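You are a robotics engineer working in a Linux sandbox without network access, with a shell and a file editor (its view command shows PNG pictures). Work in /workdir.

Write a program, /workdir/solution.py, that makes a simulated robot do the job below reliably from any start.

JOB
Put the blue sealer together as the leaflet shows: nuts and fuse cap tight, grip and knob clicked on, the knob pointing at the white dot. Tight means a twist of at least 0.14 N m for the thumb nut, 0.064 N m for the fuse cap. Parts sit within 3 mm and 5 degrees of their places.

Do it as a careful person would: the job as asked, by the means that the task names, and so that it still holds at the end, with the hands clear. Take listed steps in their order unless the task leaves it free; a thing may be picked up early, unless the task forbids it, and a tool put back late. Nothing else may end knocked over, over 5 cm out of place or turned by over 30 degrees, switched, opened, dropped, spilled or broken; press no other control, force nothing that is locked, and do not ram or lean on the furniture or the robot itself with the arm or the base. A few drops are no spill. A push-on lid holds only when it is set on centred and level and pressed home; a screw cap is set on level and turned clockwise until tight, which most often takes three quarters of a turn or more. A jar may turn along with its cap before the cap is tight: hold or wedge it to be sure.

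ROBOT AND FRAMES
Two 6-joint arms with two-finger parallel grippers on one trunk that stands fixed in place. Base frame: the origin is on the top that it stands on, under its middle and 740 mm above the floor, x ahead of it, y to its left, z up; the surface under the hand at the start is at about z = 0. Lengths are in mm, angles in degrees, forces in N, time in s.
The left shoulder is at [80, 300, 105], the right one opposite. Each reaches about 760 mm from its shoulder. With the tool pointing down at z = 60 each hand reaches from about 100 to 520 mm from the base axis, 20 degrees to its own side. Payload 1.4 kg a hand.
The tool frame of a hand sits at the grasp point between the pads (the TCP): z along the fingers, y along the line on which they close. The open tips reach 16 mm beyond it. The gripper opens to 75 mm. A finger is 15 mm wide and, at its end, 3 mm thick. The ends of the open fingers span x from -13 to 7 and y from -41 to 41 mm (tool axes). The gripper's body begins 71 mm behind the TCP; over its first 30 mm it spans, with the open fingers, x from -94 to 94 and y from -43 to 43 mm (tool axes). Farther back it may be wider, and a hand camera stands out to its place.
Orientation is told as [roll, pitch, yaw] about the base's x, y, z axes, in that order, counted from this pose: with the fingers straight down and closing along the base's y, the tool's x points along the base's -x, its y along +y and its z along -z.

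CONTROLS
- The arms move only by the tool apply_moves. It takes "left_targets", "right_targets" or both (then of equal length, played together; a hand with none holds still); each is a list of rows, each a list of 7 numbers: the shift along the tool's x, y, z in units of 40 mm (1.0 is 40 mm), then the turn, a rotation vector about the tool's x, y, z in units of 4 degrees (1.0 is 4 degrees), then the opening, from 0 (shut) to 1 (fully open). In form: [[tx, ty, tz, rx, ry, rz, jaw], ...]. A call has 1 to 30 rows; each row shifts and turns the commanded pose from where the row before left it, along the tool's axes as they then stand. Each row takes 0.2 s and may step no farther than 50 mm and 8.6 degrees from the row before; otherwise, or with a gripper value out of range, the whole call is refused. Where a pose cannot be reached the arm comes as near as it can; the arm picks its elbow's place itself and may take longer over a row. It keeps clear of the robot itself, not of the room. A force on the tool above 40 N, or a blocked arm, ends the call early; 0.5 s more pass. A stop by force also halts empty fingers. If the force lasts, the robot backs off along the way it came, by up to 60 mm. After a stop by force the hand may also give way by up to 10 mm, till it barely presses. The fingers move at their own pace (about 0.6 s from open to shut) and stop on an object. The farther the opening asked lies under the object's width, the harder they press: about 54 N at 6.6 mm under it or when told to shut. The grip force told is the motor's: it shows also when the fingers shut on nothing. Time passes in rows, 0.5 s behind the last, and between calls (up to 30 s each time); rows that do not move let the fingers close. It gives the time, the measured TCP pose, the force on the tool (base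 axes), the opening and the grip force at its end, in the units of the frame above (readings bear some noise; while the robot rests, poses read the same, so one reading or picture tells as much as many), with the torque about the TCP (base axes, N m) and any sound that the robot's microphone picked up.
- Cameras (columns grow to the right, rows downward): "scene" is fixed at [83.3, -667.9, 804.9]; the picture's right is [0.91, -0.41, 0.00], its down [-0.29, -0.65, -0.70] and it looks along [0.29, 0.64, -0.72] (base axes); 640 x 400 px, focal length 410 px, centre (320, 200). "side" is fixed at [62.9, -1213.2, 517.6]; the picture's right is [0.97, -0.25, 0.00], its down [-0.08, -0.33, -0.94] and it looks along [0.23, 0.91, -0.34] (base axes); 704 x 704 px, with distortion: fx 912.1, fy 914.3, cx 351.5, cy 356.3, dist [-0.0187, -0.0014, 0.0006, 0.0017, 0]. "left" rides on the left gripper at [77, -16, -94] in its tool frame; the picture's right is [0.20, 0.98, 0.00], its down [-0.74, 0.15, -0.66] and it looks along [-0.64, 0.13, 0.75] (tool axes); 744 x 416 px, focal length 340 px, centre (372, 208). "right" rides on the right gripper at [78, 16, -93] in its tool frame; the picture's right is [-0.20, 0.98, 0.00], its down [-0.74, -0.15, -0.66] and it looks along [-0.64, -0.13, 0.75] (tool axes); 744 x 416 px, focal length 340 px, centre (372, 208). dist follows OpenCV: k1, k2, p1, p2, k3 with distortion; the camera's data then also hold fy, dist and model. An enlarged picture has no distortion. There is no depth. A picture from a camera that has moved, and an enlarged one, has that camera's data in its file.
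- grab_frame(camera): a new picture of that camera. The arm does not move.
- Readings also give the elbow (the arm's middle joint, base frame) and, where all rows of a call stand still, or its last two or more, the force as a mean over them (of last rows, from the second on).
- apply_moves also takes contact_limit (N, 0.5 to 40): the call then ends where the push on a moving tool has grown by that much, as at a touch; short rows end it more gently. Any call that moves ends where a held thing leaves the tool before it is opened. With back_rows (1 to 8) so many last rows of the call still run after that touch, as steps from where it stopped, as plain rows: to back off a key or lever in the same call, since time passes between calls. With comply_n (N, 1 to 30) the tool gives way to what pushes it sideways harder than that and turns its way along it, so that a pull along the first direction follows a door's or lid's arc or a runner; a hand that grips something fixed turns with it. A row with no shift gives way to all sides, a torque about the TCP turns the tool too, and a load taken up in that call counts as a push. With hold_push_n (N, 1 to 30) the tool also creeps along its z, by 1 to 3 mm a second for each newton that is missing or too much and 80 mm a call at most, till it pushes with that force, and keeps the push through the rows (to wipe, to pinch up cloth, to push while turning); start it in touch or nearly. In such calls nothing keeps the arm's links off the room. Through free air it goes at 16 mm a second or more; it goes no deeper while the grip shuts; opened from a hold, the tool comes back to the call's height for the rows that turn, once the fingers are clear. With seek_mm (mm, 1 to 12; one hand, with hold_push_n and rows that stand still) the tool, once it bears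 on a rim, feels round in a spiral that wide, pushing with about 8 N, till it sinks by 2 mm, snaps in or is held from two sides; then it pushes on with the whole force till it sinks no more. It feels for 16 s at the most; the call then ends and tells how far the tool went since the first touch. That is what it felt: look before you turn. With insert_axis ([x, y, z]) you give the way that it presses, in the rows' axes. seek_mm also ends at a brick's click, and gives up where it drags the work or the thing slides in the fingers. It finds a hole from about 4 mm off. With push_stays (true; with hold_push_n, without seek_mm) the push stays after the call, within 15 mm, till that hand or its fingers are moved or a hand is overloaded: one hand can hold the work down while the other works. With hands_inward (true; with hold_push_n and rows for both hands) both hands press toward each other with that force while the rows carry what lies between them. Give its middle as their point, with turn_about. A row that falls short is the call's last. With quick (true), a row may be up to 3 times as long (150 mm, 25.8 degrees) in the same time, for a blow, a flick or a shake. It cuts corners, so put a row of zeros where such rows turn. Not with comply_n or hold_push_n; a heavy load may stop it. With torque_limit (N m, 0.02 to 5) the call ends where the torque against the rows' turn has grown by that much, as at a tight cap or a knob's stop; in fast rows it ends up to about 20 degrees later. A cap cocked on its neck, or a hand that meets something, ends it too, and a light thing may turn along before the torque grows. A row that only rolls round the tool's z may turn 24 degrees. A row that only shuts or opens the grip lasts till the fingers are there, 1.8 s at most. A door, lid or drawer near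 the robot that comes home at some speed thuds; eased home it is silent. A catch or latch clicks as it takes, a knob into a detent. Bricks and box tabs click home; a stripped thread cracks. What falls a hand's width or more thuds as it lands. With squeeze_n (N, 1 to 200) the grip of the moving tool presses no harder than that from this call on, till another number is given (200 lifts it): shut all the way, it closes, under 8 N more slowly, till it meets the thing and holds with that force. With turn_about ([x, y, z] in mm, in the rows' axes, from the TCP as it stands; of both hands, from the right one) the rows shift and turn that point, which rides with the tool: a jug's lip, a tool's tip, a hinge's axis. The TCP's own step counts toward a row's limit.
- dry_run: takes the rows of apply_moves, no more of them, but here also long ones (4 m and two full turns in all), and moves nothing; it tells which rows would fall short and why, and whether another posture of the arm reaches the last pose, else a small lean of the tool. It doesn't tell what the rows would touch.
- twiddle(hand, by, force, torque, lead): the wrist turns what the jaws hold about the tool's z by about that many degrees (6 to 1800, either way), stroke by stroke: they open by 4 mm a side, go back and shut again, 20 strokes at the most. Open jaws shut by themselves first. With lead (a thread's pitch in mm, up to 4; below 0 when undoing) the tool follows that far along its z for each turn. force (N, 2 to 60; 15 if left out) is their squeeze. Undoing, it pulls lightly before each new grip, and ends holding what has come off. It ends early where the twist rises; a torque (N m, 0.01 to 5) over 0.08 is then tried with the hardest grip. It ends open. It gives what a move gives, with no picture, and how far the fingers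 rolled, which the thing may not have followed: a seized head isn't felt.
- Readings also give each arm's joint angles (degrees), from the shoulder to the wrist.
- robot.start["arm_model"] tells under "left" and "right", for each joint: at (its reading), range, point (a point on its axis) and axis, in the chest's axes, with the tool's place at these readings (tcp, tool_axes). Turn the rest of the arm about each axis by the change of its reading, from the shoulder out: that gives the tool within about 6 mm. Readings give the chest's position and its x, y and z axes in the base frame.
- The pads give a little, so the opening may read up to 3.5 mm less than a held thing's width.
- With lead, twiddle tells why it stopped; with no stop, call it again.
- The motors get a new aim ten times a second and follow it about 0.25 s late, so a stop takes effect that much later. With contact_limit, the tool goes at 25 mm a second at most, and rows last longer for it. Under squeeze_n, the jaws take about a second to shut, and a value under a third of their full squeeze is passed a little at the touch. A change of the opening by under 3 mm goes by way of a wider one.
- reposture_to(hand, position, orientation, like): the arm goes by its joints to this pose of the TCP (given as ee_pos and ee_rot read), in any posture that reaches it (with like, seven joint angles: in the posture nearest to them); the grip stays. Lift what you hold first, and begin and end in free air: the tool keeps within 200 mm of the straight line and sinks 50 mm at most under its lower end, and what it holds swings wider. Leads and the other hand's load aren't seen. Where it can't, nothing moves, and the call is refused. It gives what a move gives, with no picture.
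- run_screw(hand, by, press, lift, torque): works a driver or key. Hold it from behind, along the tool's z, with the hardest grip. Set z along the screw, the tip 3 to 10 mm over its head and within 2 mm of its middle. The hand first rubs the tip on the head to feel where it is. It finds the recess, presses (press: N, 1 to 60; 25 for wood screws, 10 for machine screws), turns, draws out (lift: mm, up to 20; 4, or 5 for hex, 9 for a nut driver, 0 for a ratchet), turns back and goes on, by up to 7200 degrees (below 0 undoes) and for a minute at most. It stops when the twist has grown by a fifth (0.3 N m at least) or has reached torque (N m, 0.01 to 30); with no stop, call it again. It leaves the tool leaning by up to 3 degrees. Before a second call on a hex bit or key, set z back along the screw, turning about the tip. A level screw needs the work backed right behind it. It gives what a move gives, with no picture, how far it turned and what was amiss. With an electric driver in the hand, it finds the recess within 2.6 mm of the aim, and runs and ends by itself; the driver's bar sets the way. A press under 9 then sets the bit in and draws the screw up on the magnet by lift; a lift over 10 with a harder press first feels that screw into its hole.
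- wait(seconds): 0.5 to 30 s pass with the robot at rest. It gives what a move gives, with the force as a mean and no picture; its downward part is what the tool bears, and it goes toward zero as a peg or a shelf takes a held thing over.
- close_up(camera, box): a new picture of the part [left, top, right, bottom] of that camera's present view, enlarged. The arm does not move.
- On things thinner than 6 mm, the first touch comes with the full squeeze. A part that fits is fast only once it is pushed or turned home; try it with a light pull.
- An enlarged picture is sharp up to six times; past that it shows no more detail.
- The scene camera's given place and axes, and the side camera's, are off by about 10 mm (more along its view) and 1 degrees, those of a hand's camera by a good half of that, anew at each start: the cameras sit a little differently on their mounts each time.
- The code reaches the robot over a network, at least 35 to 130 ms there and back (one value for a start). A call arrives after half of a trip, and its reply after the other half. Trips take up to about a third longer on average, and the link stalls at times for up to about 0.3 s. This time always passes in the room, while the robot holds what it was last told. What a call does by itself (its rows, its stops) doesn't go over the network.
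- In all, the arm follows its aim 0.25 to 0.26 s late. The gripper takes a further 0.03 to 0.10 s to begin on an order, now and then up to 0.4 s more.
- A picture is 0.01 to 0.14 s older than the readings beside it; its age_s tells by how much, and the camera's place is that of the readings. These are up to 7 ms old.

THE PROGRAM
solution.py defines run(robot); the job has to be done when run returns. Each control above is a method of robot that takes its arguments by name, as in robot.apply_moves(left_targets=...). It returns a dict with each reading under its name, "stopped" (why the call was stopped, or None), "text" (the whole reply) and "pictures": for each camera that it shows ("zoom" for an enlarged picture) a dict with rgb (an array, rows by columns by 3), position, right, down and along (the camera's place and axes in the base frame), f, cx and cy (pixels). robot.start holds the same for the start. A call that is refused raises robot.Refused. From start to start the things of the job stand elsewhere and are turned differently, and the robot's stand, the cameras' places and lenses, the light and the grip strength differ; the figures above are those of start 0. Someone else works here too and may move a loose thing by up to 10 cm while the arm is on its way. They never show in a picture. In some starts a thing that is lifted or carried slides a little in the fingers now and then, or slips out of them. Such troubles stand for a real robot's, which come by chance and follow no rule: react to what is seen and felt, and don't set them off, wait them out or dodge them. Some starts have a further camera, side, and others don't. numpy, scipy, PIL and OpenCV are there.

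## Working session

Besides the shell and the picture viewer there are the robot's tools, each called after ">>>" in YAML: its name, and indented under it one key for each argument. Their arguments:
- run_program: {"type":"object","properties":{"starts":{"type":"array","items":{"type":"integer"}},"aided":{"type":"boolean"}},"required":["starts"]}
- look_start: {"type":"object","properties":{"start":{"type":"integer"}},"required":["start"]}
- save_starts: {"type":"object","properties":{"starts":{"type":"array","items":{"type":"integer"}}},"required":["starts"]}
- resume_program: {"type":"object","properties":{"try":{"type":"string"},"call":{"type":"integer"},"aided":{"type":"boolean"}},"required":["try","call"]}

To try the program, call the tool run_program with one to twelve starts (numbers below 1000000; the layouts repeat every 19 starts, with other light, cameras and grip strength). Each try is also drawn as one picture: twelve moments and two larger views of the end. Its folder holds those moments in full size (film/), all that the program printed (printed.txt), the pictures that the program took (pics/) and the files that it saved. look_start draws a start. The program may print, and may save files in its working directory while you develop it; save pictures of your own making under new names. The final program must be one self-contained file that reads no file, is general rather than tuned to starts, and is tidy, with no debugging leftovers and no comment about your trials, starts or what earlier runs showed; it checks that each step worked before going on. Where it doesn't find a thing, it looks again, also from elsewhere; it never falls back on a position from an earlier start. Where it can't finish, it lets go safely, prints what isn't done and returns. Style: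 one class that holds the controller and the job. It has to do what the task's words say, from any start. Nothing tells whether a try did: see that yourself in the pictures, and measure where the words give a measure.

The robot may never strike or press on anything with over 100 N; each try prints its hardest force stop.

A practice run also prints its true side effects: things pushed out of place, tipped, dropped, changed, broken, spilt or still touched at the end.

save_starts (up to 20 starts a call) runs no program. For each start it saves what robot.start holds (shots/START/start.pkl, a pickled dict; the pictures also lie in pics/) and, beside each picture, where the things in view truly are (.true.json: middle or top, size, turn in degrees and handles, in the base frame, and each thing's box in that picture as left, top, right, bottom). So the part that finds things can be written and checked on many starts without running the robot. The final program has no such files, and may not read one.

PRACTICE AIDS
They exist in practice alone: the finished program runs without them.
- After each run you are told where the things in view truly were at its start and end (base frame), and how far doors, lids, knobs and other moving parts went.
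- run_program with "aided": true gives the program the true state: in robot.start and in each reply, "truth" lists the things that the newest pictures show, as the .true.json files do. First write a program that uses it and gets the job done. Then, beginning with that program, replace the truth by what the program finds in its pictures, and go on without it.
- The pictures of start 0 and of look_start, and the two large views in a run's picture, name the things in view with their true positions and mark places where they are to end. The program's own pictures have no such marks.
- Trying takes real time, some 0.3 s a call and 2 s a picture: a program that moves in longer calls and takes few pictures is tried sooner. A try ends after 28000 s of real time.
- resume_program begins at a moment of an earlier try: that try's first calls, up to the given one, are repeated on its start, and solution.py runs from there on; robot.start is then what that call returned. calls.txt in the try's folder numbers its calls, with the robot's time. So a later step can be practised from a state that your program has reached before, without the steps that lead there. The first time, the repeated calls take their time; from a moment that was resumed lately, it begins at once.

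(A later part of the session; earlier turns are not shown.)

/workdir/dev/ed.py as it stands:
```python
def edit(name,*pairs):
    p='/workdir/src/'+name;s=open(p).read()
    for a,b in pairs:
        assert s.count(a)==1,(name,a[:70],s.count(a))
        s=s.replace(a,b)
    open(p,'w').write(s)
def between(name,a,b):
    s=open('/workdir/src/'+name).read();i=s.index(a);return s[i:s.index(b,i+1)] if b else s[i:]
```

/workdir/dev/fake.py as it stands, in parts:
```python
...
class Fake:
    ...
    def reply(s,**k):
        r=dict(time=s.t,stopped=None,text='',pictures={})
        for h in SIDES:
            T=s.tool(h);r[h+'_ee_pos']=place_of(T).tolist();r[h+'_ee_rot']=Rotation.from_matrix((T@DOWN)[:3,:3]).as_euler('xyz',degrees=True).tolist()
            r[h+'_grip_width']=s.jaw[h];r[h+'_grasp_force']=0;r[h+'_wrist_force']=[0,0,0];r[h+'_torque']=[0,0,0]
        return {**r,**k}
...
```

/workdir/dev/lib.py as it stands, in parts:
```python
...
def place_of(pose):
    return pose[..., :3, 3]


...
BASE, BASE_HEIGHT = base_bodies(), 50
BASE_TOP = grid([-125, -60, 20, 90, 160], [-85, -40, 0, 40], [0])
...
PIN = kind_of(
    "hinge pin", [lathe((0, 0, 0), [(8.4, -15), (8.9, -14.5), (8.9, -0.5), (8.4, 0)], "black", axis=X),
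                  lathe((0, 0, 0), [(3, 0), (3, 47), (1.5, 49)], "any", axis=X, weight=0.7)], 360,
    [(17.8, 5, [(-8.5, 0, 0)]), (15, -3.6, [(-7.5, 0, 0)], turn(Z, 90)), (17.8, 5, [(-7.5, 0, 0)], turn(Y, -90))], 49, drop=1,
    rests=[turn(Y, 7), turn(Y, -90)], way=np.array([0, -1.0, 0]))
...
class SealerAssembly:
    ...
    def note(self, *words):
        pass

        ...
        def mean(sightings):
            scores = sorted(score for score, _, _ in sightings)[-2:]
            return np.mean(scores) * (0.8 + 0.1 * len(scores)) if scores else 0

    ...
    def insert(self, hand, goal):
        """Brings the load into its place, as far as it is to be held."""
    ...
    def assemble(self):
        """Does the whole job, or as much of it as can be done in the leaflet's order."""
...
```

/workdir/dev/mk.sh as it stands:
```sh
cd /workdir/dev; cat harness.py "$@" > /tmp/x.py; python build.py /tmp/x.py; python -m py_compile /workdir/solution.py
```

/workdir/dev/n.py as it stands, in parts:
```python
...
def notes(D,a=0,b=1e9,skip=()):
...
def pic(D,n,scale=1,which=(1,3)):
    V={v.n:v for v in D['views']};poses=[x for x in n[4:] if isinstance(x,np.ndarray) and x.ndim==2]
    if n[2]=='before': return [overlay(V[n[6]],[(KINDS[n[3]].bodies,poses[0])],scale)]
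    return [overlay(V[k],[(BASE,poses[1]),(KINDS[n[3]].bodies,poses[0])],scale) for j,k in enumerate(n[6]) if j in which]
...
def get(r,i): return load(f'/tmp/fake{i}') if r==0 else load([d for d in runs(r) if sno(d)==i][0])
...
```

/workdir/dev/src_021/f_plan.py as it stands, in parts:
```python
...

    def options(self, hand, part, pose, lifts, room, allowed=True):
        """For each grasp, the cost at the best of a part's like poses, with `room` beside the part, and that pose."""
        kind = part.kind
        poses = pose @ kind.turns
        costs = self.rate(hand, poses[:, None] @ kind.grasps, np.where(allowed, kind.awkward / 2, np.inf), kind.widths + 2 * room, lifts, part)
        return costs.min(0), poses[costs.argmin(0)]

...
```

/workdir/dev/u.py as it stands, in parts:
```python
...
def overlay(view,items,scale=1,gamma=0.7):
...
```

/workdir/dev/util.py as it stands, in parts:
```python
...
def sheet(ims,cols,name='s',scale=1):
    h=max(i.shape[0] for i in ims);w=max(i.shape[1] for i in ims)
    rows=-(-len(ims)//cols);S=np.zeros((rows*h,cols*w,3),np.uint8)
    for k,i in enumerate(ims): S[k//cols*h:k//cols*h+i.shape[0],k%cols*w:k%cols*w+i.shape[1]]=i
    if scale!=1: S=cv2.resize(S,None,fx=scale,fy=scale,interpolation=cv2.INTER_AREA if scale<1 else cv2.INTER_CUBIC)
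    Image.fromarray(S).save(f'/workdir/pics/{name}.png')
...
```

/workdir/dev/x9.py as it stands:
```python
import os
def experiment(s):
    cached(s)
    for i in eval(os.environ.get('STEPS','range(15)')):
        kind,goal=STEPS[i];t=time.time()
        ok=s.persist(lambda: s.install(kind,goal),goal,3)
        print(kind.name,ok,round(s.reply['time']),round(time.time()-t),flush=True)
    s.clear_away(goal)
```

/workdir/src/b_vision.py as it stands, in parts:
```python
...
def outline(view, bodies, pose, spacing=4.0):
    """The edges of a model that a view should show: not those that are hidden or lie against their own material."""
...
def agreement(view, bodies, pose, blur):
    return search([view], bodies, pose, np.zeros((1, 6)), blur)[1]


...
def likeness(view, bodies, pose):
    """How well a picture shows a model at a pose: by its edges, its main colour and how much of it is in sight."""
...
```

```bash
cd /workdir/dev; export OMP_NUM_THREADS=1; cat > x11.py <<'EOF'
def experiment(s):
    install = s.install
    def f(kind, goal):
        t = s.reply['time']
        install(kind, goal); s.note('done', kind.name, True); s.times.append(f"{kind.name.split()[-1]}{s.reply['time'] - t:.0f}")
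    s.install, s.times = f, []
    look = s.look
    def g(*a, **k):
        if s.reply['time'] > 2600: raise Enough
        return look(*a, **k)
    s.look = g
    try: s.assemble()
    except Enough: print('ENOUGH')
    print(*s.times)
EOF
sed -n 60,120p fake.py; sh mk.sh drops.py x9.py
```

```text
                setattr(s,'p'+h,s.jaw[h])
        s.t+=.5;r=s.reply();h='left' if left_targets else 'right'
        if 'torque_limit' in k:
            s.nt=getattr(s,'nt',0)+1
            if s.nt%2==0: r['stopped']='the torque grew';s.aim[h]=s.tool(h)
        if s.held[h]:
            p=s.held[h][0];r[h+'_torque']=[0,0,.4]
            if any(kk is p.kind and length(place_of(s.w.base@g)-place_of(p.pose))<2 for kk,g in STEPS): r['heard']='snap'
        return r
    def prev(s,h): return getattr(s,'p'+h,75)
    def wait(s,seconds): return s.reply()
    def grab_frame(s,camera): return s.reply(pictures={camera:s.render(camera,(0,0,744,416))})
    def close_up(s,camera,box): return s.reply(pictures={'zoom':s.render(camera,box)})
    def render(s,h,box):
        p=s.start['pictures'][h];z=744/(box[2]-box[0]);f=p['f']*z;cx,cy=(p['cx']-box[0])*z,(p['cy']-box[1])*z
        cam=s.tool(h)@s.mount[h];im=np.full((416,744,3),110,np.float32);zb=np.full((416,744),1e9,np.float32)
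        things=[(BASE,s.w.base),(hand_bodies(s.jaw[h]),s.tool(h))]+[(b[:1] if b is LEAFLET else b,q) for b,q in s.w.fixtures]+[(q.kind.bodies,q.pose) for q in s.w.parts]+[(WALL,shift(0,s.w.limits[1,1]))]
        for bodies,pose in things:
            L=inverse(cam)@pose;B=inverse(L)
            for b in bodies:
                c,eq=faces(b);P=apply(L,c)
                if P[:,2].max()<5: continue
                uv=P[:,:2]/P[:,2:].clip(1)*f+[cx-.5,cy-.5];lo=np.floor(uv.min(0)).clip(0,[744,416]).astype(int);hi=np.ceil(uv.max(0)+1).clip(0,[744,416]).astype(int)
                if (hi<=lo).any(): continue
                v,u=np.mgrid[lo[1]:hi[1],lo[0]:hi[0]];R=np.float32(np.stack([(u-cx+.5)/f,(v-cy+.5)/f,u*0+1],-1)@B[:3,:3].T);E=np.unique(eq.round(5),axis=0)
                ent=np.zeros(u.shape,np.float32);lea=ent+1e8;sh=ent+1
                for e in E:
                    sl=R@np.float32(e[:3]);cut=np.float32(-(e[:3]@B[:3,3]+e[3]))/np.where(abs(sl)<1e-9,np.float32(1e-9),sl);m=(sl<0)&(cut>ent)
                    ent=np.where(m,cut,ent);sh=np.where(m,np.float32(.7+.3*(pose[:3,:3]@e[:3])@[.3,.2,.93]),sh);lea=np.where(sl>0,np.minimum(lea,cut),lea)
                Z_=zb[lo[1]:hi[1],lo[0]:hi[0]];m=(ent<lea)&(ent<Z_+.1)&(ent>0);Z_[m]=ent[m]
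                col=COL[b.tint if b.half.min()>.1 or b.tint!='any' else bodies[0].tint] if not(b.tint=='any' and b.half.min()<.1 and b.half.max()<5) else (40,40,40)
                im[lo[1]:hi[1],lo[0]:hi[0]][m]=sh[m][:,None]*col
        return dict(rgb=cv2.GaussianBlur(im,(0,0),.7).astype(np.uint8),f=f,cx=cx,cy=cy)
WALL=[box((0,900),(0,5),(0,300),'black')]
if __name__=='__main__':
    F=Fake(int(sys.argv[1]));os.makedirs('/tmp/fake'+sys.argv[1],exist_ok=True);os.chdir('/tmp/fake'+sys.argv[1]);M=runpy.run_path('/workdir/solution.py');G=M['run'].__globals__
    def cached(s):
        for hand in SIDES: s.park(hand) if s.play(hand,[shift(z=25)@s.aim[hand]]) is None else 0
        s.number=int(sys.argv[1]);s.base,s.limits=F.w.base,F.w.limits;s.fixtures=[(G['LEAFLET'] if b is LEAFLET else G['BOARD'],p) for b,p in F.w.fixtures];s.first_mount=dict(s.mount)
        for p,q in zip(s.parts,F.w.parts): p.pose=q.pose
    if len(sys.argv)<3: G['cached']=cached
    M['run'](F)
```

```bash
cd /workdir/dev; export OMP_NUM_THREADS=1; (timeout 560 python fake.py 2 > /tmp/a.txt 2>&1 & timeout 560 python fake.py 8 > /tmp/b.txt 2>&1; wait); tail -25 /tmp/a.txt | cut -c1-200; tail -25 /tmp/b.txt | cut -c1-200
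```

```text
Setback: the thumb nut is not down on its seat
Setback: the thumb nut is not down on its seat
Setback: the thumb nut is not down on its seat
thumb nut False 346 18
strip cover True 393 15
clamp strip True 428 11
clamp strip True 461 11
Setback: the thumb nut is not down on its seat
Setback: the thumb nut is not down on its seat
Setback: the thumb nut is not down on its seat
thumb nut False 588 19
Setback: the thumb nut is not down on its seat
Setback: the thumb nut is not down on its seat
Setback: the thumb nut is not down on its seat
thumb nut False 709 21
fuse True 734 7
timer knob True 771 10
fuse cap True 839 11
pressure arm True 889 33
Setback: the hinge pin is not where it was
Setback: the hinge pin is not where it was
Setback: the hinge pin is not where it was
hinge pin False 905 20
palm grip True 980 15
sim 985 cpu 236 real 238 {'apply_moves': 10, 'close_up': 32, 'grab_frame': 29} calls 1049
Setback: the thumb nut is not down on its seat
Setback: the thumb nut is not down on its seat
thumb nut True 352 18
Setback: the strip cover does not sit right
strip cover True 434 22
clamp strip True 466 8
clamp strip True 532 13
Setback: the thumb nut is not down on its seat
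Setback: the thumb nut is not down on its seat
Setback: the thumb nut is not down on its seat
thumb nut False 672 19
Setback: the thumb nut is not down on its seat
Setback: the thumb nut is not down on its seat
Setback: the thumb nut is not down on its seat
thumb nut False 807 19
fuse True 840 6
timer knob True 882 9
fuse cap True 952 12
pressure arm True 986 11
hinge pin True 1020 8
Setback: the palm grip does not sit right
Setback: the base was not made out
Setback: the peg was not made out
palm grip False 1135 16
sim 1144 cpu 198 real 199 {'apply_moves': 13, 'close_up': 34, 'grab_frame': 30} calls 1131
```

```bash
cd /workdir/dev; export OMP_NUM_THREADS=1; cat > /tmp/t.py <<'EOF'
import sys;sys.path.insert(0,'/workdir/dev')
from n import *
D=get(0,2);k=[n[0] for n in D['notes'] if n[2]=='before' and 'pin' in n[3]];notes(D,k[0]-8,k[0]+3)
ims=[pic(D,n)[0] for n in D['notes'] if n[2]=='before' and n[0]==k[0]]
D=get(0,8);k=[n[0] for n in D['notes'] if n[2]=='setback' and 'grip' in n[3]];notes(D,k[0]-32,k[0]+25)
k2=[n[0] for n in D['notes'] if n[2]=='setback' and 'cover' in n[3]];notes(D,k2[0]-20,k2[0]+1)
sheet(ims,2,'s',1)
EOF
python /tmp/t.py | cut -c1-170
```

```text
959 889 base 0.9 [-0.1 -0.6  3.1  0.   0.1  0.4] 958
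961 889 base 0.91 [ 2.2 -1.1  1.8  0.2  0.1 -0.1] 960
961 889 inspect pressure arm 0.79 [-0.1  1.2 -0.8  2.2 -0.4 -0.1] [0.81, 0.83]
964 892 examined hinge pin [0.96] [532.9 222.2   7.8] [-0.1 -0.   1. ]
964 892 plan hinge pin left 7.55 False False 0.97 True
967 900 before hinge pin 0.2 [ 0.1 -0.   0.  -0.   0.   0.1] 967
967 900 setback Setback('the hinge pin is not where it was')
969 901 examined hinge pin [0.97] [532.8 222.2   7.8] [-0.1  0.3  1. ]
969 901 plan hinge pin left 8.36 False False 0.97 True
   arr | 0.0
1058 1053 gripped palm grip 38.2 [ 0.  -0.1 -0.   0.  -0.  -0. ]
1064 1064 base 0.85 [ 0.4 -2.4  3.8 -0.   0.5 -0.3] 1063
1066 1064 base 0.94 [0.6 2.5 0.5 0.3 0.8 0.4] 1065
1066 1064 load palm grip 0.51 [ 0.3 -0.  -0.4  0.  -0.2 -0. ] [0.9, -0.01]
    miss [34.7  3.1] [ 1.7 -2.6 34.7 -0.3 -0.2 -0.3]
   arr | 0.0
1069 1066 base 0.94 [ 0.2 -0.2  4.7 -0.1  0.5  0.4] 1068
1071 1066 base 0.93 [0.5 2.7 0.4 0.4 0.8 0. ] 1070
1071 1066 load palm grip 0.6 [ 0.9 -0.3 -1.3  0.   0.4  0. ] [0.83, 0.07]
    miss [14.1  0.4] [-0.3 -0.2 14.1 -0.   0.3 -0.4]
1074 1067 base 0.95 [ 0.1 -0.2  4.6 -0.1  0.6  0. ] 1073
1076 1067 base 0.93 [0.4 2.9 0.4 0.4 0.8 0. ] 1075
1076 1067 load palm grip 0.66 [ 0.3 -0.3 -0.4  0.   0.3  0. ] [0.79, 0.25]
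    miss [4.7 0.1] [-0.1 -0.1  4.7 -0.1  0.4 -0. ]
1078 1069 press 5 [0 0 0] [ 0.9  0.3  4.9 -0.   0.   0. ]
1079 1070 press 10 [0 0 0] [ 1.8  0.2  9.8 -0.   0.   0. ]
1086 1075 base 0.98 [ 0.1 -0.3  5.5 -0.1  0.5 -0. ] 1085
1088 1075 base 0.89 [ 0.6  4.2  2.2 -0.5  0.4  0.1] 1087
1088 1075 inspect palm grip 0.86 [ 0.6  0.1  0.   0.4 -0.   1.1] [0.8, 0.43]
1088 1075 setback Setback('the palm grip does not sit right')
1093 1086 base 0.97 [-0.8  3.   2.8 -0.  -0.1 -0. ] 1092
1095 1086 base 0.89 [ 0.2 -0.7  0.4 -0.7  0.5  0.2] 1094
1095 1086 inspect pressure arm 0.38 [ 0.5  0.3 -0.2  0.6 -0.3 -0. ] [0.03, 0.09]
1101 1095 base 0.97 [ 0.1 -0.   2.4 -0.2  0.2 -0. ] 1100
1103 1095 base 0.9 [ 0.5 -1.5  1.3 -0.6  0.3  0.1] 1102
1103 1095 inspect palm grip 0.93 [ 0.3 -0.3 -0.2  0.6 -0.3  0.1] [0.99, 0.77]
1103 1095 plan palm grip left 1.57 True False 0.98 False
1106 1102 before palm grip 0.98 [-0.5  0.3 -0.   0.1  0.  -0.6] 1106
   arr | 0.0
1110 1107 gripped palm grip 38.2 [-0.1  0.1  0.  -0.  -0.   0. ]
1113 1111 base 0.36 [ 0.4 -2.3  2.4 -0.1  0.3 -0.7] 1112
1113 1111 setback Setback('the base was not made out')
406 419 base 0.81 [ 2.2 -2.4 -1.6 -1.7 -0.6 -0. ] 405
406 419 load strip cover 0.84 [ 0.1 -0.5 -0.4  0.   0.8 -0.4] [0.64, 0.29]
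    miss [14.5  0.7] [-0.5  0.1 13.8 -0.2  0.6  0.3]
409 420 base 0.75 [ 0.3 -0.1  2.7 -0.2  0.2 -0. ] 408
411 420 base 0.75 [ 2.3 -3.1  0.4 -0.9 -0.1 -0.1] 410
411 420 load strip cover 0.89 [-0.7 -0.5  0.7 -0.  -0.6 -0.2] [0.64, 0.85]
    miss [4.4 0.6] [ 0.5  0.2  3.7 -0.1 -0.6 -0.2]
414 421 base 0.75 [ 0.3 -0.1  2.8 -0.1  0.2 -0. ] 413
416 421 base 0.75 [ 2.1 -3.1  0.6 -0.8 -0.1 -0.2] 415
416 421 load strip cover 0.61 [ 0.  -0.4  0.2 -0.   0.2 -0.4] [0.32, 0.78]
    miss [-1.6  0.5] [-0.4  0.1 -1.8 -0.1  0.2  0.2]
423 426 base 0.84 [-0.6 -0.   2.9 -0.   0.1  0.1] 422
425 426 base 0.79 [ 2.2 -2.8 -0.9 -1.6 -0.3  0. ] 424
425 426 inspect strip cover 0.89 [-0.3 -0.5  2.2  0.4  0.4  0.1] [0.72, 0.87]
425 426 setback Setback('the strip cover does not sit right')
```

```bash
cd /workdir/dev; export OMP_NUM_THREADS=1; cat > /tmp/t.py <<'EOF'
import sys;sys.path.insert(0,'/workdir/dev')
from n import *
D=get(0,2);V={v.n:v for v in D['views']};n=[n for n in D['notes'] if n[2]=='before' and 'pin' in n[3]][0];v=V[n[6]];p=n[7]
e=outline(v,PIN.bodies,p);print(np.bincount(e.owner),e.rim.sum(),agreement(v,PIN.bodies,p,1.5),likeness(v,PIN.bodies,p))
ims=pic(D,n)
D=get(0,8);V={v.n:v for v in D['views']};n=[n for n in D['notes'] if n[2]=='base' and n[0]==1113][0]
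ims+=[overlay(V[n[5]],[(BASE,n[6])])]
sheet(ims,2,'s',1)
EOF
python /tmp/t.py | cut -c1-170
```

```text
[ 80 115] 195 0.21553572702041293 0.08347347779548833
```

View /workdir/pics/s.png

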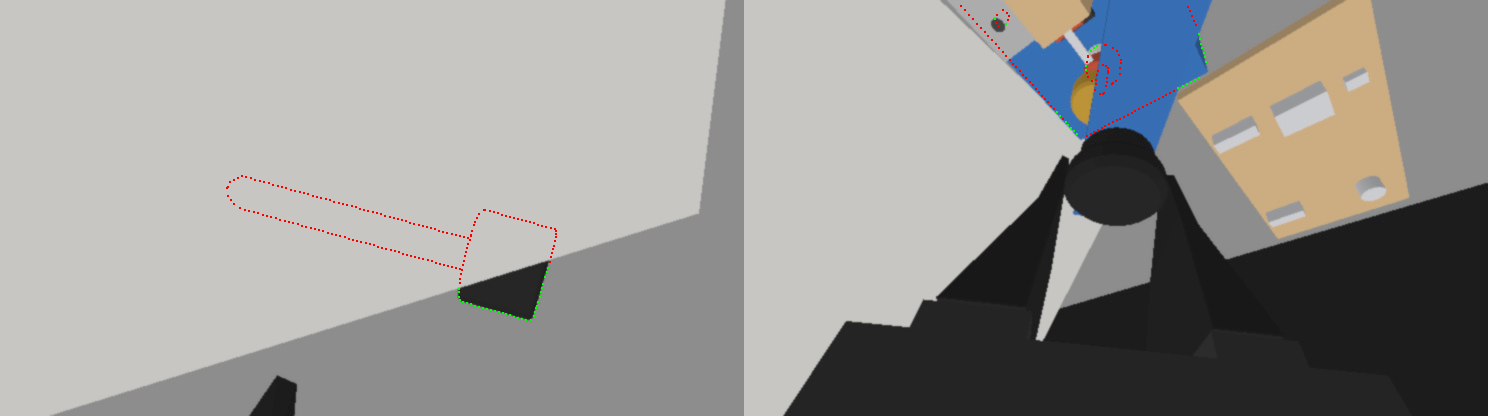

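```bash
cd /workdir/dev; export OMP_NUM_THREADS=1; cat > /tmp/e.py <<'EOF'
import sys;sys.path.insert(0,'/workdir/dev')
from ed import *
edit('f_plan.py',
('lifts, room, allowed=True):','lifts, room, extra=0.0):'),
('np.where(allowed, kind.awkward / 2, np.inf), kind.widths','kind.awkward / 2 + extra, kind.widths'),
('''        kind = part.kind
        return self.options(hand, part, self.base @ goal, np.outer([kind.drop, kind.entry + 8], self.base[:3, :3] @ kind.way), 2, ~kind.rough)
''','''        """The options at a part's goal. The hand's camera has to see the base there, so it should not face away from it."""
        kind, tools = part.kind, (goal @ part.kind.turns)[:, None] @ part.kind.grasps
        blind = ((tools[..., :3, X] * (BASE_TOP.mean(0) - place_of(tools))).sum(-1) / 90).clip(0)
        lifts = np.outer([kind.drop, kind.entry + 8], self.base[:3, :3] @ kind.way)
        return self.options(hand, part, self.base @ goal, lifts, 2, np.where(kind.rough, np.inf, blind))
'''))
EOF
python /tmp/e.py; python build.py; python p1.py 3 | cut -c1-300; sh mk.sh drops.py x11.py; cp -r ../src src_022
```

```text
3 12 bar:l0/2 element:l10/2 nut:l10/1 nut:l10/1 cover:l10/2 strip:l10/4 strip:l20/5 nut:l10/1 nut:l10/2 fuse:l10/2 knob:l0/1 cap:l0/1 arm:l0/1 pin:l33/6 grip:l20/3
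```

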